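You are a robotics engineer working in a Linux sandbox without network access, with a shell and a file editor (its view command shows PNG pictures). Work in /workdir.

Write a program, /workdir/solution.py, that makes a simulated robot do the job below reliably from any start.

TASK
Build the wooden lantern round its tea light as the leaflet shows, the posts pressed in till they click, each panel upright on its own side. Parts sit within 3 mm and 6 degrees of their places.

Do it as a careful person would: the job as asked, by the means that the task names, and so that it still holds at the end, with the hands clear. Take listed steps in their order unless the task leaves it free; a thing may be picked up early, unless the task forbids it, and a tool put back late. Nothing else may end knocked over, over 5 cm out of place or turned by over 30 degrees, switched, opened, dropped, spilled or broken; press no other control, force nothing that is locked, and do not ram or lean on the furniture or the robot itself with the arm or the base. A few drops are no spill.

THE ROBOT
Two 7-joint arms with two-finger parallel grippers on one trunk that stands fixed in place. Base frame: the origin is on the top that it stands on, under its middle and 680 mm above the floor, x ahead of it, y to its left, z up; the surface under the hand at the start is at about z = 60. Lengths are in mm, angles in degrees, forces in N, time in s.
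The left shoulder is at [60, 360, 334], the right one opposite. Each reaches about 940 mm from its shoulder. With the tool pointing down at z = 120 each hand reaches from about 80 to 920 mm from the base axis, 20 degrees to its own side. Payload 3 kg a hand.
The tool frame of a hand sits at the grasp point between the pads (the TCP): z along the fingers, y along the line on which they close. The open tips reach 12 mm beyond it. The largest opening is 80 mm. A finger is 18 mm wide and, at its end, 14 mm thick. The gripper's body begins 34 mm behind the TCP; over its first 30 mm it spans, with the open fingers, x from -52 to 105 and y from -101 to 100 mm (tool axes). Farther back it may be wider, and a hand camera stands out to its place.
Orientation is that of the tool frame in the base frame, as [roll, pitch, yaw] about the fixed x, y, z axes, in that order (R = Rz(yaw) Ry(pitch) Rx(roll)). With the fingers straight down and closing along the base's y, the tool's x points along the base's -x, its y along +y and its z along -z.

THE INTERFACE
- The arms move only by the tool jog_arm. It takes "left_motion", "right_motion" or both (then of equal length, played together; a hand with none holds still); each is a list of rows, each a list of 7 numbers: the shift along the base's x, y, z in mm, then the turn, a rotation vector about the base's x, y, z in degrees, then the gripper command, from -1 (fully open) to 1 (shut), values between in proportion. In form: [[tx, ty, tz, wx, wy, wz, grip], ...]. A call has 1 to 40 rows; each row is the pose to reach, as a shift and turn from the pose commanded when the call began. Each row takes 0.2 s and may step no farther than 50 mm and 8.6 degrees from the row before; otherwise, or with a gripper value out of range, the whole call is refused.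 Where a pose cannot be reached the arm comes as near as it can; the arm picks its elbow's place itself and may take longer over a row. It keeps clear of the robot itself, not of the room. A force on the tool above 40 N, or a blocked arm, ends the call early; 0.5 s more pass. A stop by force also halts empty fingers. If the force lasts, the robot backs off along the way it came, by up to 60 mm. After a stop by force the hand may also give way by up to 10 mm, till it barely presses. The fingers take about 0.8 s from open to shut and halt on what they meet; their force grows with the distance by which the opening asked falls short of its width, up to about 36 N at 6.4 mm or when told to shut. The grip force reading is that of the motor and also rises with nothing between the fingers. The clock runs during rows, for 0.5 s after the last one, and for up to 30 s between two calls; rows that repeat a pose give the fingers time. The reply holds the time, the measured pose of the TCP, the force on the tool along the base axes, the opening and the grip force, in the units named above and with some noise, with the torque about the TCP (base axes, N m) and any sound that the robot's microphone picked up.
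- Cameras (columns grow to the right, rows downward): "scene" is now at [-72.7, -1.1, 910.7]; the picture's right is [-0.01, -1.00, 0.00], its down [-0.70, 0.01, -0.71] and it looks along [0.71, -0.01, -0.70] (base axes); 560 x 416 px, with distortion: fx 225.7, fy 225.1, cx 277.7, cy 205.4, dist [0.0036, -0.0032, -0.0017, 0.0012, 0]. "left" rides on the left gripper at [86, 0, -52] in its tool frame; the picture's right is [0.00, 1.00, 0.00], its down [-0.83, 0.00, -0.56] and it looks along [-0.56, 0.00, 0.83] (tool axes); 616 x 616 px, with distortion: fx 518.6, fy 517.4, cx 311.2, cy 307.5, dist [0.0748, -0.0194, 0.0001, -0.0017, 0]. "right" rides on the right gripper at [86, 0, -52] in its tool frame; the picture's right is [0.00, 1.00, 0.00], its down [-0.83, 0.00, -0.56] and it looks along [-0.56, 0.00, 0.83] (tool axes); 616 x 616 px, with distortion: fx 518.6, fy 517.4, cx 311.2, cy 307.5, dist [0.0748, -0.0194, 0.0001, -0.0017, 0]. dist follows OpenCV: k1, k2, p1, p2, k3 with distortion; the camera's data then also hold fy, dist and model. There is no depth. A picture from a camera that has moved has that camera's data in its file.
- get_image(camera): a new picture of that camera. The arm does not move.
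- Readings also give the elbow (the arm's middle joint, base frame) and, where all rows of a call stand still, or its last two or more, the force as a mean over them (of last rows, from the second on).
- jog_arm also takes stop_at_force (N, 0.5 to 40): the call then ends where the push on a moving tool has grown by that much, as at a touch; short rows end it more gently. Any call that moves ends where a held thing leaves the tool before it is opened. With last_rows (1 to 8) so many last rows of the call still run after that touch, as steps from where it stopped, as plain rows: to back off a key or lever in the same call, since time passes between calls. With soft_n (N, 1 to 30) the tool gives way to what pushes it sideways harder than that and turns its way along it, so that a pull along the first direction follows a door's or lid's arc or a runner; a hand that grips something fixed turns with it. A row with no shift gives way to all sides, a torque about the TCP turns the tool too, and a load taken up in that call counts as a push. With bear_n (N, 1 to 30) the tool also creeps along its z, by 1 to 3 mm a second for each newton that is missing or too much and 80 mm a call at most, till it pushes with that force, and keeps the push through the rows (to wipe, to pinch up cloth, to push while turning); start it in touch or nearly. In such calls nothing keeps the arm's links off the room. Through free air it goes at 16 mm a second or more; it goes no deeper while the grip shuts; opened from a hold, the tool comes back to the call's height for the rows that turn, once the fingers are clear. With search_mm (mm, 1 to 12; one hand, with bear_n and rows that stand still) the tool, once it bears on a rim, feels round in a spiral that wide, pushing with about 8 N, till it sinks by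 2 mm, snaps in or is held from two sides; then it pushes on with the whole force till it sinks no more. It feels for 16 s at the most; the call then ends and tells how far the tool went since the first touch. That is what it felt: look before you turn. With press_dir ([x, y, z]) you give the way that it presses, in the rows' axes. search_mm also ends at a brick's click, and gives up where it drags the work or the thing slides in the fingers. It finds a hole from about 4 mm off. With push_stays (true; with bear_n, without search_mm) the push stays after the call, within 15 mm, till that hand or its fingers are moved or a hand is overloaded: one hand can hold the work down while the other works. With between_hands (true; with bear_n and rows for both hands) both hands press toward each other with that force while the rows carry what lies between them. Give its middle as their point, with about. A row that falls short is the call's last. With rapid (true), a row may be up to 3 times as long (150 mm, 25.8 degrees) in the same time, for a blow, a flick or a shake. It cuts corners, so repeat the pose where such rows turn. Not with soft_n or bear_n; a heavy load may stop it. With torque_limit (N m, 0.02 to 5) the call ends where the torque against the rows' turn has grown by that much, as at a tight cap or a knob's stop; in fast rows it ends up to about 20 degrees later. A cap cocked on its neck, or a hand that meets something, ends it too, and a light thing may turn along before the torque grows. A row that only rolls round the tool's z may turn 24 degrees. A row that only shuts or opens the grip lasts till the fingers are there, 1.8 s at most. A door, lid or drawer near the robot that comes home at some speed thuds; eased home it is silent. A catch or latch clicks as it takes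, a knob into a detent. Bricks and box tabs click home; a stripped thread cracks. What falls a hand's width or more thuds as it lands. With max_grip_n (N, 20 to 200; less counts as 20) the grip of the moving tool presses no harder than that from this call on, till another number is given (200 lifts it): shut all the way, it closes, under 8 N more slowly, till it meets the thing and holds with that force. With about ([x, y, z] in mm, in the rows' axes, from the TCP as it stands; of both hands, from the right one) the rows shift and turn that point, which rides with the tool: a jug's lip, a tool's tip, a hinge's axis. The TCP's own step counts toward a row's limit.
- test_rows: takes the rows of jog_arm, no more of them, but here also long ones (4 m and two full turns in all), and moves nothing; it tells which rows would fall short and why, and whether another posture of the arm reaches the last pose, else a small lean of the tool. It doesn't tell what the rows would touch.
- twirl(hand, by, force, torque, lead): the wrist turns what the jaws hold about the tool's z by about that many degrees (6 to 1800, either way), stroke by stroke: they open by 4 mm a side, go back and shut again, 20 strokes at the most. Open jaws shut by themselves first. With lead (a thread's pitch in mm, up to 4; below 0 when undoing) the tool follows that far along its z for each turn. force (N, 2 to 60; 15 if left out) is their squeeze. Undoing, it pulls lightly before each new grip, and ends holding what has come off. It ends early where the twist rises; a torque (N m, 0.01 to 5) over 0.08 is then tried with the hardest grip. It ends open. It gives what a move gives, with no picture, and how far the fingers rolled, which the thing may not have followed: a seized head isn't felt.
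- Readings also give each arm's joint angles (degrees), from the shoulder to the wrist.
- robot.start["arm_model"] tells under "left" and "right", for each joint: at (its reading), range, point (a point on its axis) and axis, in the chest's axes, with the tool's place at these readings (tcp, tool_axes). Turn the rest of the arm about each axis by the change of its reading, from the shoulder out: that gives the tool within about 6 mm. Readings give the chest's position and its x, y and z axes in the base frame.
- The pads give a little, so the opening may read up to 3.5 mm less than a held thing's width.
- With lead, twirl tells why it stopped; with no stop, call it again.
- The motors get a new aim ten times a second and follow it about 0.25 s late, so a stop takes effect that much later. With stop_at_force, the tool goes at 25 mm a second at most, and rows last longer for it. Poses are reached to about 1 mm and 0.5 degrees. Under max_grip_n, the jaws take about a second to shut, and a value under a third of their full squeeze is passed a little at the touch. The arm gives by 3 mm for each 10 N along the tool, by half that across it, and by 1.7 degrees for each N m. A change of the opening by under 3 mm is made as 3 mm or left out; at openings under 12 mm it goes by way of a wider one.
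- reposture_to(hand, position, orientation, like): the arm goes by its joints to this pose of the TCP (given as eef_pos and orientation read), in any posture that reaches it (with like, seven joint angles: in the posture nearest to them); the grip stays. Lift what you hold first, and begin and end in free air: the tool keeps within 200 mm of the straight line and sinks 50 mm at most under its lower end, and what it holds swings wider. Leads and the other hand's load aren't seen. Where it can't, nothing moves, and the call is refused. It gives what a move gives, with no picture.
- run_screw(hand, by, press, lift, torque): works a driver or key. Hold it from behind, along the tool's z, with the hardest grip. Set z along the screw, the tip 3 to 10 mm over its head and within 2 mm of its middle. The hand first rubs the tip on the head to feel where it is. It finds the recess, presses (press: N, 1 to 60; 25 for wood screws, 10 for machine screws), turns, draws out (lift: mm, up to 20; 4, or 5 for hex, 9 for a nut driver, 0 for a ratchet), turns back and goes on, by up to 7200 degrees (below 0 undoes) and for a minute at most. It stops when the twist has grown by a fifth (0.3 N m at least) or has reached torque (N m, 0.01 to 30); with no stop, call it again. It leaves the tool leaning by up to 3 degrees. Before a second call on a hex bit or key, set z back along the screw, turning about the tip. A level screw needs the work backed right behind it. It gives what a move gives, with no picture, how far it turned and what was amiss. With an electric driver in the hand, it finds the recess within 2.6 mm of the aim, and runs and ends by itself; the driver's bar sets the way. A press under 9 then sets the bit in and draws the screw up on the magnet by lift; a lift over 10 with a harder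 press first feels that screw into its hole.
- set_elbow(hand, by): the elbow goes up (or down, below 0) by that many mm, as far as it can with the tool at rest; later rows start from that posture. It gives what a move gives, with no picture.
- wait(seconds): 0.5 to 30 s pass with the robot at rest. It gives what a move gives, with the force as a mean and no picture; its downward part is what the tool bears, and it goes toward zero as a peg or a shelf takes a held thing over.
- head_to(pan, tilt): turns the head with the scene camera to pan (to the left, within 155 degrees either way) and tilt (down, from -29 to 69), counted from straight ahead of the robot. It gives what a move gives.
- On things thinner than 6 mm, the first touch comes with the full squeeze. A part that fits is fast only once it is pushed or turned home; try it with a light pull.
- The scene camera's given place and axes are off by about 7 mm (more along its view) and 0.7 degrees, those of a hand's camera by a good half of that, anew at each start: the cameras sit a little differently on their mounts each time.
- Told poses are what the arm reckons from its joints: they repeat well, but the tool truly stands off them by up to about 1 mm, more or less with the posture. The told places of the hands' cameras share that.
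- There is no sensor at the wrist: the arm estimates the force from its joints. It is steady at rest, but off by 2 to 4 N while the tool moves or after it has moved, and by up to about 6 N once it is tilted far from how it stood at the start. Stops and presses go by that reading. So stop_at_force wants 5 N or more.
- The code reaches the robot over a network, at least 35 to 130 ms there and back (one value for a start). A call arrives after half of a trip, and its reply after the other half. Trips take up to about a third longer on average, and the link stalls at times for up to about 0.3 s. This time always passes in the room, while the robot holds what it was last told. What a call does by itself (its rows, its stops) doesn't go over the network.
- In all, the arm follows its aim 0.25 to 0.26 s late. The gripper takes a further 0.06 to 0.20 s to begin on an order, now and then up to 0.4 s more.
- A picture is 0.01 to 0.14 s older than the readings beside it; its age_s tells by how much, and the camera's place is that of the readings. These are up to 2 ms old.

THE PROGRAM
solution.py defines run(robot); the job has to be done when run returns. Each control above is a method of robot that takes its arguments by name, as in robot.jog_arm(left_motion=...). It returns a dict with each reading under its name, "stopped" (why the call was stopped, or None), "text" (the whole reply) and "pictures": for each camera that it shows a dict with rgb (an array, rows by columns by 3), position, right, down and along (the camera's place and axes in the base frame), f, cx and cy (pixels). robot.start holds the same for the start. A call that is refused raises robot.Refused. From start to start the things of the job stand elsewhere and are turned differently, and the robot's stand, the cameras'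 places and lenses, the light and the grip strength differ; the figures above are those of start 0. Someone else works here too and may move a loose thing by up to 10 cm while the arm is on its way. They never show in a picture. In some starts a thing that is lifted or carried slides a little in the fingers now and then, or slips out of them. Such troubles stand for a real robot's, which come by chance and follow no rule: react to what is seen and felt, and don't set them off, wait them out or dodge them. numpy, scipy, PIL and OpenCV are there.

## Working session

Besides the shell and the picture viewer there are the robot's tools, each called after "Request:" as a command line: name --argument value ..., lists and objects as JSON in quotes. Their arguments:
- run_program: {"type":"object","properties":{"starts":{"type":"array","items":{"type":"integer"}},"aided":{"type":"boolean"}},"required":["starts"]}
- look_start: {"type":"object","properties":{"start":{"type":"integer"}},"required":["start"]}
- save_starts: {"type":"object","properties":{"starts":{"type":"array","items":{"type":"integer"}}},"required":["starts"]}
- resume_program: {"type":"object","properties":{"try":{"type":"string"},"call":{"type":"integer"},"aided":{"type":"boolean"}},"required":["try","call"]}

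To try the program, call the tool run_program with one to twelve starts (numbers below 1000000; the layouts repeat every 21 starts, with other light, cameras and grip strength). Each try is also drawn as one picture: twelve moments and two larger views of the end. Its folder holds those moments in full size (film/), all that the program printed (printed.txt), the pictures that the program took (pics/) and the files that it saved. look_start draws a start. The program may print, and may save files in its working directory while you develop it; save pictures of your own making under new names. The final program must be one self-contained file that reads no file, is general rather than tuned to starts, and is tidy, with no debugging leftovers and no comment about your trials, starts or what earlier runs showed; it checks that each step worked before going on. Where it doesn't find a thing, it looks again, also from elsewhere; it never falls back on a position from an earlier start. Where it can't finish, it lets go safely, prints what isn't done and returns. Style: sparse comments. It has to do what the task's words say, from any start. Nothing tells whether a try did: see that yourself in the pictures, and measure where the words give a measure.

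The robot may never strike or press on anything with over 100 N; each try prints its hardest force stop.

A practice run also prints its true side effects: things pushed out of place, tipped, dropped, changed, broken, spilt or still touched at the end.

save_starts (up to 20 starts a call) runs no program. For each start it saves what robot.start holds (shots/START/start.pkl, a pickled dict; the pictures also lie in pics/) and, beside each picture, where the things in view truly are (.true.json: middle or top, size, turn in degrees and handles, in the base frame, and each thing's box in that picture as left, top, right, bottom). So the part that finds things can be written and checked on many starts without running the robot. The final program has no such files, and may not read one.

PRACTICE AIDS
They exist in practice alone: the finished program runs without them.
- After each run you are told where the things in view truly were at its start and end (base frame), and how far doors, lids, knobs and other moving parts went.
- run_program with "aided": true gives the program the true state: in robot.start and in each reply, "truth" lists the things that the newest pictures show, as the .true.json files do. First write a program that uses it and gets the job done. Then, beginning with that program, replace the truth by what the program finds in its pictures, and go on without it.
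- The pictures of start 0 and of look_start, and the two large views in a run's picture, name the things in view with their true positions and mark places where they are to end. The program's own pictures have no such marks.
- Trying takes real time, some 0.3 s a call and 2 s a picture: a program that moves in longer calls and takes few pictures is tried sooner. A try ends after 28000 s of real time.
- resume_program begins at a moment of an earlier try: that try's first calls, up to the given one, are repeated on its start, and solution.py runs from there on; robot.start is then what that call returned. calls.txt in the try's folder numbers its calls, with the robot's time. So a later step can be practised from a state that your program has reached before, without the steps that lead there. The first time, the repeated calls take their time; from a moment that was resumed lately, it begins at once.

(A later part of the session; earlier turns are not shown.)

```bash
cd /workdir && cat src/a_head.py src/d_arm.py src/f_motion.py
```

```text
"""Builds the wooden lantern: tea light, four posts, four panels, roof."""
import collections
import functools
import itertools

import cv2
import numpy as np
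from scipy.ndimage import gaussian_filter, gaussian_filter1d, map_coordinates, maximum_filter
from scipy.sparse.csgraph import dijkstra
from scipy.spatial import cKDTree
from scipy.spatial.distance import cdist
from scipy.spatial.transform import Rotation

X, Y, Z = np.eye(3)
HANDS = ("left", "right")
CAMERA = np.array([[0, -0.8266, -0.5628, 86], [1, 0, 0, 0], [0, -0.5628, 0.8266, -52], [0, 0, 0, 1]])
DOWN = np.diag([-1.0, 1.0, -1.0])


class Trouble(Exception):
    """A step went wrong in a way that another attempt may mend."""


class Blocked(Trouble):
    """The planned way is barred; a part in hand has to be set down and taken afresh."""


# ---------------------------------------------------------------- poses

def turn(vector):
    return Rotation.from_rotvec(np.asarray(vector, float), degrees=True).as_matrix()


def turn_of(matrix):
    return Rotation.from_matrix(matrix).as_rotvec(degrees=True)


def pose(at=(0, 0, 0), yaw=0.0, axes=None):
    T = np.eye(4)
    T[:3, :3] = turn(Z * yaw) if axes is None else axes
    T[:3, 3] = at
    return T


def shifted(T, by):
    T = T.copy()
    T[..., :3, 3] += by
    return T


def nudged(T, twist):
    return pose(T[:3, 3] + twist[:3], axes=turn(twist[3:]) @ T[:3, :3])


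def offset(A, B):
    """The shift and turn that lead from pose A to pose B."""
    return np.r_[B[:3, 3] - A[:3, 3], turn_of(B[:3, :3] @ A[:3, :3].T)]


def apply(T, points):
    return np.asarray(points) @ T[:3, :3].T + T[:3, 3]


def yaw_of(T):
    return np.degrees(np.arctan2(T[1, 0], T[0, 0]))


def lean_of(T):
    return np.degrees(np.arccos(np.clip(T[2, 2], -1, 1)))


def wrap(angle, period=360.0):
    return (angle + period / 2) % period - period / 2


inv = np.linalg.inv
norm = np.linalg.norm


# ---------------------------------------------------------------- the arm's geometry

class Chain:
    """Forward and inverse kinematics of one arm, for many postures at once."""

    def __init__(self, start, hand):
        model = start["arm_model"][hand]
        chest = pose(start["chest position"], axes=np.array(start["chest axes"]).T)
        self.zero = np.array(model["at"])
        self.low, self.high = np.array(model["range"]).T
        self.points = apply(chest, model["point"])
        axes = np.array(model["axis"]) @ chest[:3, :3].T
        self.axes = axes / norm(axes, axis=1)[:, None]
        self.cross = np.array([np.cross(np.eye(3), axis) for axis in self.axes])
        self.tool = inv(self.links(np.array([start[hand + "_joint angles"]]))[0, 6]) @ tool_reading(start, hand)
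        self.shoulder = self.points[1]
        self.link_of, self.balls, self.radii = self.cover_links()

    def cover_links(self):
        shoulder, upper, elbow, wrist, flange = self.points[[1, 2, 3, 4, 6]]
        fore = wrist + self.axes[4] * ((elbow - wrist) @ self.axes[4]) * 0.75
        head = flange + self.axes[6] * ((wrist - flange) @ self.axes[6])
        balls = [(0, shoulder - Z * d, r) for d, r in ((0, 85), (90, 75), (170, 70), (250, 90))]
        balls += [(1, shoulder + self.axes[1] * d, 68) for d in (-75, 75)]
        balls += [(2, shoulder + (upper - shoulder) * f, 63) for f in (0.3, 0.45, 0.6, 0.8)]
        balls += [(3, elbow + self.axes[3] * d, 58) for d in (-52, 0, 52)]
        balls += [(3, (elbow + fore) / 2, 60)]
        balls += [(4, fore + (wrist - fore) * f, 58) for f in (0, 0.15, 0.3, 0.45)]
        balls += [(4, fore + (wrist - fore) * f + self.axes[5] * d, r) for d in (-75, 75)
                  for f, r in ((0.6, 36), (0.8, 42), (1, 50))]
        balls += [(5, wrist, 54), (5, (wrist + head) / 2, 52), (5, head, 52), (6, (head + flange) / 2, 50),
                  (6, flange * 0.85 + head * 0.15, 46)]
        return (np.array(column) for column in zip(*balls))

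    def links(self, q):
        angle = np.radians(q - self.zero)[..., None, None]
        joint = np.zeros((len(q), 7, 4, 4))
        joint[..., :3, :3] = np.eye(3) + np.sin(angle) * self.cross + (1 - np.cos(angle)) * (self.cross @ self.cross)
        joint[..., :3, 3] = self.points - (joint[..., :3, :3] @ self.points[..., None])[..., 0]
        joint[..., 3, 3] = 1
        for k in range(1, 7):
            joint[:, k] = joint[:, k - 1] @ joint[:, k]
        return joint

    def forward(self, q):
        return self.links(q)[:, 6] @ self.tool

    def spheres(self, q):
        links = self.links(q)[:, self.link_of]
        return (links[..., :3, :3] @ self.balls[..., None])[..., 0] + links[..., :3, 3]

    def jacobian(self, links):
        """The tool's motion for each joint; a turn of one radian counts as 200 mm."""
        axes = (links[..., :3, :3] @ self.axes[..., None])[..., 0]
        points = (links[..., :3, :3] @ self.points[..., None])[..., 0] + links[..., :3, 3]
        return np.concatenate([np.cross(axes, (links[:, 6] @ self.tool)[:, None, :3, 3] - points), 200 * axes], 2)

    def seeds(self, goals, swivel):
        """Elbow-up postures that face the goals."""
        way = goals[:, :3, 3] - 200 * goals[:, :3, 2] - self.shoulder
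        heading = np.degrees(np.arctan2(way[:, 1], way[:, 0])) * np.sign(self.axes[0, 2])
        q = np.tile([0.0, 0, swivel, 115, 0, 65, 0], (len(goals), 1))
        q[:, 0] = heading - swivel
        rest = self.forward(q)[:, :3, :3].transpose(0, 2, 1) @ goals[:, :3, :3]
        roll = np.degrees(np.arctan2(rest[:, 1, 0] - rest[:, 0, 1], rest[:, 0, 0] + rest[:, 1, 1]))
        middle = (self.low[6] + self.high[6]) / 2
        q[:, 6] = middle + wrap(roll * np.sign(self.axes[6] @ self.tool[:3, 2]) - middle)
        return np.clip(q, self.low + 5, self.high - 5)

    def strain(self, q):
        """Grows as a posture nears the joints' ends or loses a way to move."""
        room = np.minimum(q - self.low, self.high - q)
        ease = np.linalg.svd(self.jacobian(self.links(q)), compute_uv=False)[:, 5]
        return ((4 * ramp(room, 25, 4) ** 3).sum(1) + 99 * (room.min(1) < 3)
                + 4 * ramp(ease, 85, 25) ** 2 + 99 * (ease < 18))

    def solve(self, goals, q, rounds=25):
        """Least joint motion from q to each goal; gives the postures and how far they fall short."""
        q = np.array(q, float)
        for n in range(rounds + 1):
            links = self.links(q)
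            tool = links[:, 6] @ self.tool
            twist = Rotation.from_matrix(goals[:, :3, :3] @ tool[:, :3, :3].transpose(0, 2, 1)).as_rotvec()
            miss = np.c_[goals[:, :3, 3] - tool[:, :3, 3], 200 * twist]
            short = norm(miss, axis=1)
            if n == rounds or short.max() < 0.3:
                break
            J = self.jacobian(links)
            step = np.degrees(J @ np.linalg.solve(J.transpose(0, 2, 1) @ J + 60 * np.eye(6), miss[..., None]))[..., 0]
            step *= np.minimum(1, 20 / (np.abs(step).max(1, keepdims=True) + 1e-9))
            q = np.clip(q + step, self.low, self.high)
        return q, short


def tool_reading(reply, hand):
    axes = Rotation.from_euler("xyz", reply[hand + "_orientation"], degrees=True).as_matrix()
    return pose(reply[hand + "_eef_pos"], axes=axes)


# ---------------------------------------------------------------- moving the arms

MAST = np.array([[0, 0, 20, 62], [0, 0, 90, 62], [0, 0, 160, 55], *[[-30, 0, z, 45] for z in range(220, 900, 60)]])
JOINT_WEIGHTS = np.array([1.5, 1.5, 1, 1, 0.5, 0.5, 0.4])
FULL_SQUEEZE = 200


class Obstacles:
    """All that one arm has to keep clear of."""

    def __init__(self, arm, things, other_q):
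        other, column = arm.other.chain, arm.chain.link_of == 0
        hand = Thing("hand", other.forward(other_q[None])[0], arm.other.shape)
        self.chain, self.floor = arm.chain, arm.world.z
        self.cloud = np.vstack([thing.cloud for thing in [*things, hand]])
        self.tree = cKDTree(self.cloud)
        self.balls = np.vstack([MAST[:, :3], other.spheres(other_q[None])[0], self.chain.balls[column]])
        self.radii = np.r_[MAST[:, 3], other.radii, self.chain.radii[column]]

    def from_boxes(self, tools, boxes):
        """For each tool pose and each box that rides on the tool: the gap to the nearest obstacle, up to 50 mm."""
        centres, radii = np.vstack([self.cloud, self.balls]), np.r_[np.zeros(len(self.cloud)), self.radii]
        low, high = (boxes[:, :3] - boxes[:, 3:]).min(0) - 50, (boxes[:, :3] + boxes[:, 3:]).max(0) + 50
        gaps = np.minimum(50, tools[:, 2, :3] @ boxes[:, :3].T - np.abs(tools[:, 2, :3]) @ boxes[:, 3:].T
                          + tools[:, 2, 3:] - self.floor)
        centres, bounds = np.ascontiguousarray(centres.T), (high - low)[:, None] / 2 + radii
        for gap, T in zip(gaps, tools):
            local = T[:3, :3].T @ (centres - T[:3, 3:])
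            near = (np.abs(local - (low + high)[:, None] / 2) < bounds).all(0)
            outside = np.maximum(np.abs(local[:, near] - boxes[:, :3, None]) - boxes[:, 3:, None], 0)
            gap[:] = np.minimum(gap, (norm(outside, axis=1) - radii[near]).min(1, initial=50))
        return gaps

    def from_arm(self, q):
        moving = self.chain.link_of > 0
        centres, radii = self.chain.spheres(q)[:, moving], self.chain.radii[moving]
        gaps = np.minimum(self.tree.query(centres, distance_upper_bound=130)[0], centres[..., 2] - self.floor)
        robot = cdist(centres.reshape(-1, 3), self.balls).reshape(len(q), len(radii), -1) - self.radii
        robot[:, self.chain.link_of[moving] < 4, -4:] = np.inf
        return (np.minimum(gaps, robot.min(2)) - radii).min(1)

    def from_all(self, q, boxes):
        return np.minimum(self.from_boxes(self.chain.forward(q), boxes).min(1), self.from_arm(q))

    def stations(self, path, opening):
        """For each of many paths, given as arrays of tool poses: its cost, and the posture to start it from."""
        shape = path[0].shape[:-2]
        path, opening = np.array(path).reshape(len(path), -1, 4, 4), np.broadcast_to(opening, shape).ravel()
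        count = path.shape[1]
        q = np.vstack([self.chain.seeds(path[0], swivel) for swivel in (0, -40, 40)])
        cost, alive = np.repeat([0, 0.2, 0.2], count), np.arange(3 * count)
        for k, poses in enumerate(path):
            q, short = self.chain.solve(poses[alive % count], q)
            gap = self.from_arm(q)
            barred = (short > 1) | (gap < 8)
            cost[alive] += (self.chain.strain(q) + 5 * ramp(gap, 45, 8) ** 2) / len(path) + 99 * barred
            if k == 0:
                start = q.copy()
            q, alive = q[cost[alive] < 15], alive[cost[alive] < 15]
            if not len(alive):
                break
        best = cost.reshape(3, count).argmin(0) * count + np.arange(count)
        cost, start = cost[best], start[best]
        for k in np.nonzero(cost < 15)[0]:
            gaps = self.from_boxes(path[:, k], hand_shape(round(opening[k])).boxes).min(0)
            body, fingers = gaps[:2].min(), gaps[2:].min()
            cost[k] += 3 * ramp(body, 16, 3) ** 2 + 2 * ramp(fingers, 4, 0) + 99 * (body < 3 or fingers < 0.8)
        return np.where(cost < 15, cost, np.inf).reshape(shape), start.reshape(*shape, 7)

    def waypoints(self, ends, boxes):
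        """Free postures above and between two postures."""
        chain, rng = self.chain, np.random.default_rng(0)
        moves = list(itertools.product((0, 1), (40, 100, 170, 250), (0, 0.1, 0.25)))
        tools = chain.forward(ends[[end for end, _, _ in moves]])
        for T, (_, rise, inward) in zip(tools, moves):
            T[:3, 3] += rise * Z + inward * (chain.shoulder - T[:3, 3]) * [1, 1, 0]
        raised = chain.solve(tools, ends[[end for end, _, _ in moves]])[0]
        pairs = raised[rng.integers(len(raised), size=(2, 500))]
        strewn = pairs[0] + rng.random((500, 1)) * (pairs[1] - pairs[0]) + rng.normal(size=(500, 7)) * 22
        at = chain.forward(strewn)[:, :3, 3]
        strewn = strewn[(at[:, 0] > 200) & (at[:, 0] < 800) & (np.abs(at[:, 1]) < 620) & (at[:, 2] < self.floor + 620)]
        strewn = strewn[(chain.strain(strewn) < 8) & (self.from_all(strewn, boxes) > 28)]
        return np.vstack([raised[chain.strain(raised) < 20], strewn[:90]])

    def route(self, start, goal, boxes):
        """Postures that lead from start to goal with as much room as can be had."""
        nodes = ends = np.array([start, goal])
        at_ends = self.from_all(ends, boxes)

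        @functools.cache
        def room(i, j):
            q = np.linspace(nodes[i], nodes[j], 2 + int(np.abs((nodes[j] - nodes[i]) * JOINT_WEIGHTS).max() / 3))
            gaps = self.from_all(q, boxes)
            excused = gaps > (at_ends - 2 + 0.6 * np.abs((q[:, None] - ends) * JOINT_WEIGHTS).max(2)).min(1)
            return gaps[~excused].min(initial=50)

        if room(0, 1) > 28:
            return [goal]
        nodes = np.vstack([ends, self.waypoints(ends, boxes)])
        for needed in 28, 15, 8:
            lengths = cdist(nodes * JOINT_WEIGHTS, nodes * JOINT_WEIGHTS) + 25
            for _ in range(250):
                after, way = dijkstra(lengths, indices=1, return_predecessors=True)[1], [0]
                if after[0] < 0:
                    break
                while way[-1] != 1 and room(*sorted((way[-1], after[way[-1]]))) > needed:
                    way.append(after[way[-1]])
                if way[-1] == 1:
                    return nodes[way[1:]]
                lengths[way[-1], after[way[-1]]] = lengths[after[way[-1]], way[-1]] = 0
        raise Trouble("there is no clear way for the arm")


class Link:
    """The robot, with its newest readings."""

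    def __init__(self, robot):
        self.robot, self.reply, self.clicks = robot, robot.start, 0

    @property
    def stopped(self):
        return bool(self.reply["stopped"])

    def call(self, name, **arguments):
        try:
            self.reply = getattr(self.robot, name)(**arguments)
        except self.robot.Refused as refusal:
            raise Trouble(f"{name} was refused: {refusal}") from refusal
        self.clicks += any(word in str(self.reply.get("heard")) for word in ("snap", "click"))
        return self.reply


class Arm:
    def __init__(self, link, hand, world):
        self.link, self.hand, self.world = link, hand, world
        self.chain = Chain(link.reply, hand)
        self.side = np.sign(self.chain.shoulder[1])
        self.mount, self.squeeze = np.zeros(6), -1.0
        self.home = self.posture(pose([412, self.side * 607, 480], axes=DOWN))
        self.other = self.load = self.grip = self.hold = None

    @property
    def tool(self):
        return tool_reading(self.link.reply, self.hand)

    @property
    def q(self):
        return np.array(self.link.reply[self.hand + "_joint angles"], float)

    @property
    def width(self):
        return self.link.reply[self.hand + "_width"]

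    @property
    def force(self):
        return np.array(self.link.reply[self.hand + "_ft_force"])

    @property
    def shape(self):
        return hand_shape(round(self.width))

    def obstacles(self, *left_out):
        """What will be in the way once the other arm is parked."""
        return Obstacles(self, self.world.but(self.load, self.other.load, *left_out), self.other.home)

    def surroundings(self):
        return Obstacles(self, self.world.but(self.load), self.other.q)

    def boxes(self):
        if not self.load:
            return self.shape.boxes
        points = apply(self.grip, self.load.shape.cloud)
        return np.vstack([self.shape.boxes, boxes_between(points.min(0), points.max(0))])

    def carry(self):
        if self.load:
            self.load.T = self.tool @ self.grip
        for arm in self, self.other:
            if arm.load and arm.width < arm.hold - 2.5:
                load, arm.load = arm.load, None
                load.lost = load.fallen = True
                raise Trouble(f"the {load.kind} slipped out of the fingers")

    def move(self, shift=(0, 0, 0), spin=(0, 0, 0), step=25.0, rest=0, **options):
        """One straight move; gives by how much it fell short."""
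        twist, before = np.r_[shift, spin].astype(float), self.tool
        n = int(np.clip(np.ceil(max(norm(shift) / step, norm(spin) / 5)), 1, 40 - rest))
        rows = [[*(twist * min(k / n, 1)).round(3).tolist(), self.squeeze] for k in range(1, n + 1 + rest)]
        self.link.call("jog_arm", **{self.hand + "_motion": rows}, **options)
        self.carry()
        return offset(self.tool, nudged(before, twist))

    def go(self, goal, within=2.0, step=5.0):
        """Moves through free air, stopping at any touch, till the tool reads this near to the goal."""
        for _ in range(3):
            miss = offset(self.tool, goal)
            if norm(miss[:3]) < within and norm(miss[3:]) < within / 2:
                return
            short = self.move(miss[:3], miss[3:], step, stop_at_force=10)
            if self.link.stopped or norm(short[:3]) > 5:
                raise Blocked(f"the {self.hand} hand did not get through: {self.link.reply['stopped']}")

    def open(self, opening):
        self.squeeze = 1 - min(opening, 80) / 40
        if abs(self.width - min(opening, 80)) > 1:
            self.move()

    def shut(self, force=FULL_SQUEEZE):
        self.squeeze = 1.0
        self.move(rest=2, max_grip_n=force)

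    def let_go(self):
        self.load = None
        self.open(self.width + 15)

    def look(self):
        self.link.call("wait", seconds=0.5)
        self.carry()
        picture = self.link.robot.get_image(camera=self.hand)["pictures"][self.hand]
        return View(picture, self.tool, self.width, self.mount)

    def swing(self, q):
        """Goes by the joints, in pieces where the tool would stray far from a straight line."""
        start = self.q
        tools, sweep = self.chain.forward(np.linspace(start, q, 15)), np.abs(q - start).max()
        at, goal = tools[:, :3, 3], tools[-1]
        stray, dip = norm(at - np.linspace(at[0], at[-1], 15), axis=1).max(), at[[0, -1], 2].min() - at[:, 2].min()
        if stray > 120 or dip > 30 or sweep > 170:
            self.swing((start + q) / 2)
            return self.swing(q)
        if sweep < 1:
            return
        try:
            angles = Rotation.from_matrix(goal[:3, :3]).as_euler("xyz", degrees=True)
            self.link.call("reposture_to", hand=self.hand, position=goal[:3, 3].tolist(), orientation=angles.tolist(),
                           like=q.tolist())
        except Trouble:
            for T in tools[2::3]:
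                self.go(T, 4, 25)
        self.carry()
        if self.link.stopped:
            way = offset(*self.chain.forward(np.array([self.q, self.q + 0.02 * (q - start)])))[:3]
            way *= 40 / (norm(way) + 1e-6)
            self.world.things.append(Thing("obstacle", shifted(self.tool, way), self.shape))
            self.move(-way, step=5, stop_at_force=10)
            raise Trouble(f"the {self.hand} arm met something that it did not know of")

    def travel(self, goal):
        for q in self.surroundings().route(self.q, goal, self.boxes()):
            self.swing(q)

    def rise(self):
        """Goes straight up till the hand and its load are above the parts."""
        boxes, T = self.boxes(), self.tool
        lowest = (T[2, 3] + boxes[:, :3] @ T[2, :3] - boxes[:, 3:] @ np.abs(T[2, :3])).min()
        if lowest < self.world.z + 130:
            self.move(Z * (self.world.z + 140 - lowest), step=12)

    def drag(self, way):
        """Presses on what lies under the fingers and draws it along, till they arrive or come off it."""
        self.move(-Z * 7, step=2)
        start, legs = self.tool[:3, 3], 1 + int(norm(way) / 35)
        for k in range(1, legs + 1):
            self.move((start + way * k / legs - self.tool[:3, 3]) * [1, 1, 0], step=5, bear_n=8, press_dir=[0, 0, -1])
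            if self.link.stopped or self.tool[2, 3] < start[2] - 7:
                break
        self.move(Z * 10)

    def withdraw(self, by=60):
        self.move(-by * self.tool[:3, 2], step=5, stop_at_force=10)

    def posture(self, T):
        return self.chain.solve(T[None], self.chain.seeds(T[None], 0), 40)[0][0]

    def park(self):
        if np.abs(self.q - self.home).max() > 8:
            self.travel(self.home)

    def viewpoint(self, point, distance, unlike):
        """The cost and posture of the best view of a point, with the hand turned unlike it was for the given views."""
        tools = []
        for yaw, pitch, roll in itertools.product(range(0, 360, 30), (0, 17, 34), (0, -22, 22)):
            R = turn(Z * yaw) @ DOWN @ turn(Y * pitch) @ turn(X * roll)
            tools.append(pose(point - R @ (CAMERA[:3, 3] + distance * CAMERA[:3, 2]), axes=R))
        tools, obstacles = np.array(tools), self.obstacles()
        sights = (tools @ CAMERA)[:, :3, 2]
        cost, q = obstacles.stations([tools], self.width)
        cost += 3 * (1 + sights[:, 2]) + np.abs(q - self.q).max(1) / 200
        cost += 9 * ramp(obstacles.from_boxes(tools, self.boxes()).min(1), 50, 15)
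        sight_lines = point - sights[:, None] * np.linspace(70, distance, 12)[:, None]
        cost += 6 * (obstacles.tree.query(sight_lines)[0].min(1) < 15)
        for view in unlike:
            cost += 2 * ramp(tools[:, :3, 1] @ view.tool[:3, 1], 0, 1) + 3 * ramp(sights @ view.T[:3, 2], 0.75, 1)
        return cost.min(), q[cost.argmin()]

    def look_at(self, point, distance, unlike=()):
        self.other.park()
        cost, q = self.viewpoint(point, distance, unlike)
        if not np.isfinite(cost):
            raise Trouble(f"the {self.hand} hand cannot get a view there")
        self.travel(q)
        return self.look()
```

```bash
cd /workdir && cp -r src src_v10 && ./build.sh final && awk 'length>120' solution.py | wc -l; grep -nE '\b(note|keep|traceback|pickle|open\()' solution.py | head; python -m pyflakes solution.py 2>/dev/null | head; md5sum solution.py; cat src/h_job.py
```

```text
2208 solution.py
0
111:    """Edge samples to fit, colour tests to search by, boxes that hide, and points to keep clear of."""
446:        planes = {"grain": grain / (norm(grain, axis=2, keepdims=True) + 0.02 ** 2),
486:        keep = ~self.hidden(points, [o for o in [*others, self.fingers] if o is not thing], 0.7)
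488:            keep &= ~self.hidden(points, [thing], -0.2)
489:        return edges[keep]
862:            step *= np.minimum(1, 20 / (np.abs(step).max(1, keepdims=True) + 1e-9))
1043:    """All that one arm has to keep clear of."""
1237:    def open(self, opening):
1248:        self.open(self.width + 15)
1374:    """Tool poses in the part's frame from above; on low things the lower corner of the fingertips keeps its height."""
e1df165a880292b2e25a4b433c738c66  solution.py


# ---------------------------------------------------------------- the job

class Job:
    def __init__(self, robot):
        self.link, self.world = Link(robot), World()
        self.arms = left, right = [Arm(self.link, hand, self.world) for hand in HANDS]
        left.other, right.other = right, left
        self.lantern = self.planner = self.seat = None

    @property
    def carrier(self):
        return next((arm for arm in self.arms if arm.load), None)

    def overview(self, arm):
        """Pictures of the arm's half of the table from high above."""
        views = []
        arm.other.park()
        for x, y, z, pitch in (250, 170, 560, 30), (470, 170, 580, 34), (560, 170, 530, 10), (400, 560, 680, 20):
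            R = DOWN @ turn(Y * pitch)
            arm.travel(arm.posture(pose([x, arm.side * y, z] - R @ CAMERA[:3, 3], axes=R)))
            views.append(arm.look())
        return views

    def survey(self):
        world, views, motions = self.world, [], {}
        for arm in self.arms:
            arm.squeeze, rise = -0.5, 480 - arm.tool[2, 3]
            motions[arm.hand + "_motion"] = [[0, 0, rise * k / 10, 0, 0, 0, arm.squeeze] for k in range(1, 11)]
        self.link.call("jog_arm", **motions)
        for arm in self.arms:
            views += self.overview(arm)
            align_on_fingers(views[-4:])
        world.find_table(views)
        for n in range(4):
            world.things = [Thing(kind, pose()) for kind in KIT]
            for thing in world.things:
                thing.lost = True
                world.find(views, thing)
            world.z += calibrate(views, world.but())
            note('table', world.z, [a.mount for a in self.arms])
            if n and world.complete():
                break
            found = [thing.at for thing in world.but() if thing.kind != "leaflet"] or [[500, 0, world.z]]
            for arm in self.arms[::-1]:
                for _ in range(2):
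                    point = np.mean(found, 0) * [1, 0, 0] + [0, arm.side * (60 + 70 * n), world.z + 20]
                    views.append(arm.look_at(point, 400, [view for view in views if view.mount is arm.mount][3:]))
            world.z += calibrate(views, world.but())
        world.things = [thing for thing in world.things if not thing.lost or thing.kind in STEPS]
        note('\n'.join(f'{t.kind} {t.at} {yaw_of(t.T):.0f} {t.lost}' for t in world.things))
        keep('survey', views, world.things)
        if not world.all("base"):
            raise Trouble("the base was not found")
        self.lantern = world.all("base")[0]
        self.planner = Planner(world, self.arms, self.lantern)

    def views_of(self, points, distance):
        """Pictures from several sides, by the hand that holds a part or else by the one that is better placed."""
        points, views = np.clip(points, [*AREA[0], -999], [880, AREA[1][1], 999]), []
        arm = self.carrier or min(self.arms, key=lambda arm: arm.viewpoint(points.mean(0), distance, ())[0])
        if arm.load and arm.load.kind == "roof":  # it fills that hand's picture
            arm = arm.other
        for point in points:
            if np.isfinite(arm.viewpoint(point, distance, views)[0]):
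                views.append(arm.look_at(point, distance, views))
        return views

    def look_for(self, thing, reach):
        world, last = self.world, thing.T
        if reach:
            views = self.views_of([*thing.middle[:2], world.z + 20] + level(circle(reach - 130, n=4), 0), 380)
        else:
            views = [view for arm in self.arms for view in self.overview(arm)]
        if not views:
            return
        world.review(views, [arm.load for arm in self.arms])
        for other in world.things:
            if other.lost and not other.fallen:
                world.find(views, other, reach, also=[other.T])
        keep('round', views, world.but())
        if thing.lost and thing.kind in SEATS:
            thing.fallen, likely = True, [last, *self.planner.seat_poses(thing.kind)]
            for trial in world.candidates(views, thing, reach, 0.8 * FAIR, likely)[:3]:
                thing.T, thing.lost = trial.T, False
                world.refine_fallen(thing, self.views_of([thing.middle] * 3, 230), views, last)
                keep('close', thing.views, [thing], world.but())
                if not thing.lost:
                    return
            thing.T = last

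    def look_round(self):
        """Looks for what is no longer where it was, first near its last place and then all over the table."""
        for thing in sorted(self.world.things, key=lambda thing: thing is not self.lantern):
            for reach in (130, 260, None) if thing.kind in (self.lantern.kind, self.planner.todo[0]) else ():
                if thing.lost:
                    self.look_for(thing, reach)
            if thing.lost and thing.kind in (self.lantern.kind, self.planner.todo[0]):
                self.planner.setbacks += 4
                raise Trouble(f"the {thing.kind} was not found")

    def grasp(self, plan, part_of=None):
        arm, thing, grip, target = plan.arm, plan.thing, plan.grip, part_of or plan.thing
        within, views = inv(target.T) @ thing.T, list(target.views)
        arm.open(grip.opening)
        arm.travel(plan.q)
        for back, shift in (STANDOFF, 6), (60, 2), (28, 1.5):
            arm.go(target.T @ within @ grip.pose @ pose(-Z * back))
            views.append(arm.look())
            keep('pick', views[-1:], [target], self.world.things)
            self.world.track(views, target, shift)
        thing.T = target.T @ within
        arm.go(thing.T @ grip.pose @ pose(-Z * 4))
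        arm.go(thing.T @ grip.pose, 0.6, 1.5)
        arm.shut(HANDLING[thing.kind].force)
        if abs(arm.width - grip.width) > 2.5:
            target.lost = target is not arm.other.load
            raise Trouble(f"the {thing.kind} is not between the fingers")

    def take(self, plan):
        """Grips a part; the jaws centre it and square it up."""
        arm, thing, nominal = plan.arm, plan.thing, inv(plan.grip.pose)
        self.grasp(plan)
        error = offset(nominal, inv(arm.tool) @ thing.T) * [1, 0, 1, 0, 1, 0]
        arm.load, arm.grip, arm.hold = thing, nudged(nominal, error), arm.width
        self.seat, thing.views = plan.seat, []

    def pick(self, plan):
        note('=== plan', plan.thing.kind, plan.cost, plan.arm.hand, plan.seat, plan.q, plan.grip.pose[:3, 3], plan.grip.pose[:3, 2], plan.grip.width, 'RESCUE' * plan.thing.fallen)
        plan.arm.other.park()
        self.take(plan)
        if plan.thing.fallen:
            self.draw_clear(plan.arm)
        else:
            plan.thing.origin = plan.thing.T
        plan.arm.move(Z * 50, step=12)

    def draw_clear(self, arm):
        """Lifts a part off the lantern; if the lantern comes along, sets it down again and rocks the part loose."""
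        thing, lantern = arm.load, self.lantern
        if cdist(thing.cloud, lantern.cloud).min() > 20:
            return
        for rock in (0,) if thing.kind == "post" else (6, -12, 18, -24, 0):
            arm.move(Z * 24, step=4)
            views, others = [arm.look()], self.world.but(lantern)
            resting, raised = (Thing(lantern.kind, shifted(lantern.T, Z * z), lantern.shape) for z in (0, 20))
            raised.fallen = True
            stays, follows = settle(views, resting, others, 10), settle(views, raised, others, 8)
            keep('draw', views, [resting, raised], others)
            note('draw clear', stays, follows, offset(lantern.T, raised.T))
            if follows < max(stays + 0.1, 0.48) or raised.at[2] < self.world.z + 8:
                return
            arm.move(-Z * 24, step=4, stop_at_force=6)
            arm.move(spin=rock * arm.tool[:3, 1], about=(thing.at - arm.tool[:3, 3]).tolist(), stop_at_force=10)
        arm.let_go()
        thing.lost = thing.fallen = True
        raise Trouble(f"the {thing.kind} is stuck in the lantern")

    def hand_over(self, giver):
        giver.rise()
        thing, (offer, plan) = giver.load, self.planner.plan_hand_over(giver)
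        note('=== hand over', plan.cost, plan.arm.hand, plan.grip.pose[:3, 3], plan.grip.pose[:3, 2], plan.q, offer)
        giver.other.park()
        giver.travel(offer)
        self.check_grip(giver, giver.look())
        hand = Thing("hand", giver.tool, giver.shape)
        self.world.things.append(hand)
        thing.fallen = True
        try:
            self.take(plan)
        finally:
            self.world.things.remove(hand)
            thing.lost &= not self.carrier
        giver.let_go()
        giver.withdraw(70)
        giver.park()

    def slide(self, thing, plan):
        arm, way = plan.arm, offset(thing.T, plan.seat)
        note('=== slide', thing.kind, arm.hand, plan.cost, way, plan.grip.pose[:3, 2], plan.thing.at)
        arm.other.park()
        self.grasp(plan, thing)
        grip = inv(arm.tool) @ thing.T
        if plan.grip.width:
            arm.move(way[:3], way[3:], step=8, about=(thing.at - arm.tool[:3, 3]).tolist(), stop_at_force=15)
        else:
            arm.drag(way[:3])
        self.world.put(thing, nudged(thing.T, offset(thing.T, arm.tool @ grip) * [1, 1, 0, 0, 0, 1]))
        if plan.grip.width:
            arm.let_go()
        arm.rise()
        arm.open(38)
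        for other in self.world.things:
            other.lost |= other is thing or other.fallen
        self.look_round()

    def check_grip(self, arm, view):
        """Finds how the part sits in the fingers, and whether it has slid."""
        load, axes = arm.load, arm.tool[:3, :3]
        others, slid = self.world.but(load), Thing(load.kind, load.T)
        firm = [0.4, 0.2, 0.3, 0.15, 0.2, 3 if load.kind == "roof" else 0.15]
        if load.kind == "roof":
            snap([view], load, others, flat_twists(1.5, 5))
        fit([view], load, others, firm, axes, (6, 4, 3, 2, 1.5, 1.2), slid.T)
        for scale in 1, 0.35:
            x, z, pitch = (lattice(*[np.linspace(-scale, scale, 15)] * 3) * [7, 14, 12]).T[..., None]
            spin = pitch * axes[:, 1]
            shift = x * axes[:, 0] + z * axes[:, 2] + np.cross(np.radians(spin), slid.at - arm.tool[:3, 3])
            snap([view], slid, others, np.c_[shift, spin])
        fit([view], slid, others, [1.5, 0.2, 1.5, 0.15, 1.5, firm[5]], axes)
        note('load', offset(arm.grip, inv(arm.tool) @ load.T), match([view], load, others), 'or', offset(arm.grip, inv(arm.tool) @ slid.T), match([view], slid, others))
        (share, count), (slid_share, slid_count) = match([view], load, others), match([view], slid, others)
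        more_edges = load.kind == "post" and slid_share * slid_count > 1.1 * share * count
        if slid_share > 0.5 and (slid_share > share + 0.12 or more_edges):
            load.T = slid.T
        arm.grip = inv(arm.tool) @ load.T

    def choose_seat(self, arm):
        """The seat, the part's turning in it and the posture above it, or nothing if none suits the grip."""
        kind, held = arm.load.kind, held_by(arm)
        indices = self.planner.next_seats() if self.seat is None else [self.seat]
        if slant(held.pose) > 64:
            return None
        cost, q = self.planner.place_costs(arm, kind, [self.lantern.T @ SEATS[kind][k] for k in indices], [held])
        cost = self.planner.varied(cost + np.abs(q - arm.q).max(3) / 400)
        _, s, t = argmin(cost)
        return (SEATS[kind][indices[s]] @ turnings(kind)[t], q[0, s, t]) if np.isfinite(cost.min()) else None

    def bring(self, arm, seat, q):
        """Carries a part to above its seat and gives how high; the tea light could roll away, so it is kept low."""
        arm.other.park()
        goal, room = self.lantern.T @ seat @ inv(arm.grip), arm.surroundings()
        for rise in (0, 15, 30, 50) if arm.load.kind == "tea light" else ():
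            ends = np.array([shifted(arm.tool, Z * rise), shifted(goal, Z * (42 + rise))])
            postures, short = arm.chain.solve(ends, [arm.q, q])
            if short.max() < 1 and room.from_all(np.linspace(*postures, 40), arm.boxes()).min() > 18:
                note('low road', rise)
                if rise:
                    arm.move(Z * rise, step=12)
                arm.swing(postures[1])
                return 42 + rise
        arm.rise()
        arm.travel(q)
        return hover_height(arm.load.kind)

    def place(self, arm, seat, q):
        thing, lantern, entry = arm.load, self.lantern, HANDLING[arm.load.kind].entry
        hover = self.bring(arm, seat, q)
        for height, shift in (hover, 6), (entry + 16, 2), (entry + 3, 1), (entry + 3, 0):
            arm.go(shifted(lantern.T @ seat @ inv(arm.grip), Z * height), 0.45 if shift < 2 else 1.5)
            if arm.width < arm.hold - 0.5 and not self.planner.setbacks:
                raise Blocked(f"the {thing.kind} has slid in the fingers")
            if shift:
                view = arm.look()
                keep('place', [view], [lantern, thing], self.world.things)
                self.world.track([view], lantern, shift)
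                self.check_grip(arm, view)
        self.fit_in(arm, seat)

    def fit_in(self, arm, seat):
        thing, lantern, clicks = arm.load, self.lantern, self.link.clicks
        note('before', offset(thing.T, lantern.T @ seat))
        try:
            home = self.insert(arm, (lantern.T @ seat)[2, 3])
        finally:
            thing.clicked = self.link.clicks > clicks
        note('seated', home, thing.at[2] - (lantern.T @ seat)[2, 3], arm.force, thing.clicked)
        if arm.force[2] > 3.5:
            arm.move(Z * (arm.force[2] - 1) / 2.5)
        if not home and not thing.clicked:
            raise Blocked(f"the {thing.kind} did not go into its seat")
        arm.let_go()
        thing.T, thing.fallen = lantern.T @ seat, True
        if thing.kind == "post" and not thing.clicked:
            self.press_on_top(arm, thing)
        arm.move(Z * 60)
        self.confirm(arm, thing, seat)

    def insert(self, arm, seat_level):
        """Feels the part into its seat and pushes it down, up to a click; gives whether it got down."""
        thing, entry, lag, clicks = arm.load, HANDLING[arm.load.kind].entry, 0, self.link.clicks

        def height():
            return thing.at[2] - seat_level

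        def silent():
            return self.link.clicks == clicks

        for _ in range(4):
            lag -= arm.move(-2 * Z)[2]
            if lag > 2:
                break
        note('entry', lag, height(), arm.force)
        if lag > 1.4 and height() > 2 and silent():
            arm.move(rest=2, bear_n=10, search_mm=4, press_dir=[0, 0, -1])
            note('searched', height(), arm.force)
            if height() > entry - 2:
                return False
        if height() > 8 and silent():
            arm.move(-Z * (height() - 3), step=5, stop_at_force=12)
            if height() > 25:
                return False
        if silent():
            arm.move(-Z * min(height() + 1.5, 8), step=1.5)
        while thing.kind == "post" and silent() and arm.force[2] < 34 and height() > -4 and not self.link.stopped:
            arm.move(-3 * Z, step=1.5)
            note('push', height(), arm.force)
        return height() < (4 if thing.kind == "post" else 2)

    def press_on_top(self, arm, post):
        """Presses till the post clicks; one that tumbled and stays silent under the hardest push stands on its head."""
        clicks = self.link.clicks
        arm.move(Z * 45)
        arm.shut()
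        top = apply(post.T, Z * POST_LENGTH)
        arm.go(pose(top + 8 * Z - 12 * arm.tool[:3, 2], axes=arm.tool[:3, :3]))
        arm.move(-Z * 16, step=2)
        for _ in range(7):
            if self.link.clicks > clicks or self.link.stopped:
                break
            arm.move(-Z * 4, step=2)
        note('top press', arm.force, self.link.clicks - clicks)
        silent = self.link.clicks == clicks and self.link.stopped
        post.clicked = self.link.clicks > clicks or silent and not post.tumbled
        arm.move(Z * 25)
        arm.open(32)
        if silent and post.tumbled:
            post.T = end_for_end(post)
            raise Trouble("the post did not click")

    def confirm(self, arm, thing, seat):
        """Looks till the pictures show the part where it was let go."""
        world, lantern, views = self.world, self.lantern, [arm.look()]
        while True:
            thing.T = lantern.T @ seat
            settle(views, lantern, world.but(lantern), 4, 4)
            thing.T = lantern.T @ seat
            fit(views, thing, world.but(), [1, 1, 0.3, 0.3, 0.3, 0.5])
            share, count = match(views, thing, world.but())
            note('confirm', thing.kind, share, count, offset(lantern.T @ seat, thing.T), match(views, lantern, world.but(lantern)))
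            keep('after', views[-1:], [lantern, thing], [])
            if share > GOOD and count > 15 or len(views) > 2:
                break
            views.append(arm.look_at(thing.middle, 260, views))
        thing.lost = share < 0.45
        if thing.lost or not self.count_in(thing):
            thing.lost = True
            raise Trouble(f"the {thing.kind} does not show in its seat")

    def seat_of(self, thing, slack=1.0):
        """Which of the open seats a part sits in."""
        for index in self.planner.open_seats(thing.kind):
            T = inv(self.lantern.T @ SEATS[thing.kind][index]) @ thing.T
            errors = norm(T[:2, 3]), T[2, 3], lean_of(T), wrap(yaw_of(T), thing.shape.period or 1)
            if (np.abs(errors) < slack * np.array([2.8, 2, 3, 4])).all():
                return index
        return None

    def count_in(self, thing):
        """Makes the part one with the lantern if it is home."""
        kind, lantern, index = thing.kind, self.lantern, self.seat_of(thing)
        if index is None or kind == "post" and not thing.clicked:
            return False
        self.world.things.remove(thing)
        lantern.kind = "lantern"
        lantern.shape = lantern.shape.joined(thing.shape, SEATS[kind][index], kind != "tea light")
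        self.planner.fitted.append((kind, index))
        return True

    def put_back(self, arm):
        """Sets the part down where it came from, or else on a free piece of the table."""
        thing, lying = arm.load, pose(axes=DOWN) @ arm.grip
        foot = np.r_[apply(lying, thing.shape.middle)[:2], apply(lying, thing.shape.cloud)[:, 2].min()]
        spots = [thing.origin] + [pose(spot, yaw) @ shifted(lying, -foot)
                                  for spot in self.planner.free_spots(thing) for yaw in range(0, 360, 60)]
        cost, q = self.planner.place_costs(arm, thing.kind, spots, [held_by(arm)])
        cost[:, 1:] += 20
        _, s, t = argmin(cost)
        if np.isfinite(cost.min()):
            arm.other.park()
            arm.travel(q[0, s, t])
            arm.go(shifted(spots[s] @ turnings(thing.kind)[t] @ inv(arm.grip), Z * 25))
        self.set_down(arm)
        thing.fallen = s > 0 or not np.isfinite(cost.min())

    def set_down(self, arm):
        thing = arm.load
        for _ in range(3):
            arm.move(-Z * min(thing.cloud[:, 2].min() - self.world.z, 160), step=4, stop_at_force=6)
            if self.link.stopped:
                break
        arm.let_go()
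        thing.lost = thing.fallen = True
        arm.rise()

    def press_home(self, post, index):
        """Finishes a post that stands in a socket; pulling it could lift the base."""
        plan = self.planner.plan_moving(post, [post], [post.T])
        if not plan:
            raise Trouble("the post in its socket cannot be reached")
        plan.arm.other.park()
        self.take(plan)
        seat = SEATS["post"][index]
        self.fit_in(plan.arm, seat @ pose(yaw=90 * round(yaw_of(inv(self.lantern.T) @ post.T) / 90)))

    def recover(self, thing):
        """Does the next thing that a fallen part needs; gives False if there is no way."""
        index = self.seat_of(thing, 2.5)
        if self.count_in(thing):
            pass
        elif thing.kind == "post" and index is not None:
            self.press_home(thing, index)
        elif plan := self.planner.plan_rescue(thing):
            self.pick(plan)
        elif way := self.planner.plan_room(thing):
            self.slide(*way)
        else:
            return False
        return True

    def fetch(self):
        planner, kind = self.planner, self.planner.todo[0]
        if any(self.recover(thing) for thing in self.world.all(kind) if thing.fallen):
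            return
        plan = planner.plan_fetch()
        hard = not plan or plan.cost > 8 + planner.setbacks or not planner.setbacks and self.awkward()
        if hard and (slide := planner.plan_slide(3 if plan else 50)):
            self.slide(self.lantern, slide)
            plan = planner.plan_fetch()
        plan = plan or cheapest(map(planner.plan_rescue, self.world.all(kind)))
        if not plan:
            for thing in self.world.all(kind):
                thing.fallen = True  # so that room is made for it
            raise Trouble(f"neither arm can fit the {kind}")
        self.pick(plan)

    def deliver(self):
        try:
            for _ in range(3):
                if way := self.choose_seat(self.carrier):
                    return self.place(self.carrier, *way)
                self.hand_over(self.carrier)
            raise Blocked("the part cannot be brought to its seat")
        except Blocked:
            self.back_off()
            self.put_back(self.carrier)
            raise

    def awkward(self):
        """Whether the lantern stands badly for the stage that begins; what fell beside a far one would be lost."""
        planner, lantern = self.planner, self.lantern
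        if not planner.fitted:
            return min(norm((lantern.at - arm.chain.shoulder)[:2]) for arm in self.arms) > 780
        return len(planner.fitted) in (1, 5) and planner.outlook([lantern.T]).min() > 2 * len(planner.todo)

    def back_off(self):
        for thing in self.world.things:
            thing.lost |= thing.fallen and not self.carrier
        for arm in sorted(self.arms, key=lambda arm: bool(arm.load)):
            if arm.load:
                self.draw_clear(arm)
            elif arm.squeeze > 0.9:
                arm.let_go()
            if not arm.load and arm.surroundings().from_boxes(arm.tool[None], arm.boxes()).min() < 30:
                arm.withdraw()
            arm.rise()

    def advance(self):
        self.look_round()
        if not self.carrier:
            self.fetch()
        if self.carrier:
            self.deliver()

    def build(self):
        if not any(attempt(self.survey) for _ in range(2)):
            return
        planner = self.planner
        while planner.todo and planner.setbacks < 18:
            todo = planner.todo
            if not attempt(self.advance):
                any(attempt(self.back_off) for _ in range(2))
            planner.setbacks = planner.setbacks + 1 if planner.todo == todo else 0

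    def finish(self):
        attempt(self.back_off)
        for step in self.put_back, self.set_down:
            if self.carrier:
                attempt(step, self.carrier)
        for arm in self.arms:
            attempt(arm.park)
        todo = self.planner.todo if self.planner else STEPS
        print("Not done: " + ", ".join(todo) + "." if todo else "The lantern is built.")


def attempt(step, *arguments):
    """Gives whether the step went through; odd pictures may also upset the sums."""
    try:
        step(*arguments)
    except (Trouble, ValueError, LookupError, ArithmeticError, cv2.error) as trouble:
        note('!!! TROUBLE', trouble, '' if isinstance(trouble, Trouble) else traceback.format_exc())
        print(f"Setback: {trouble}.")
        return False
    return True


def run(robot):
    job = Job(robot)
    job.build()
    job.finish()
```

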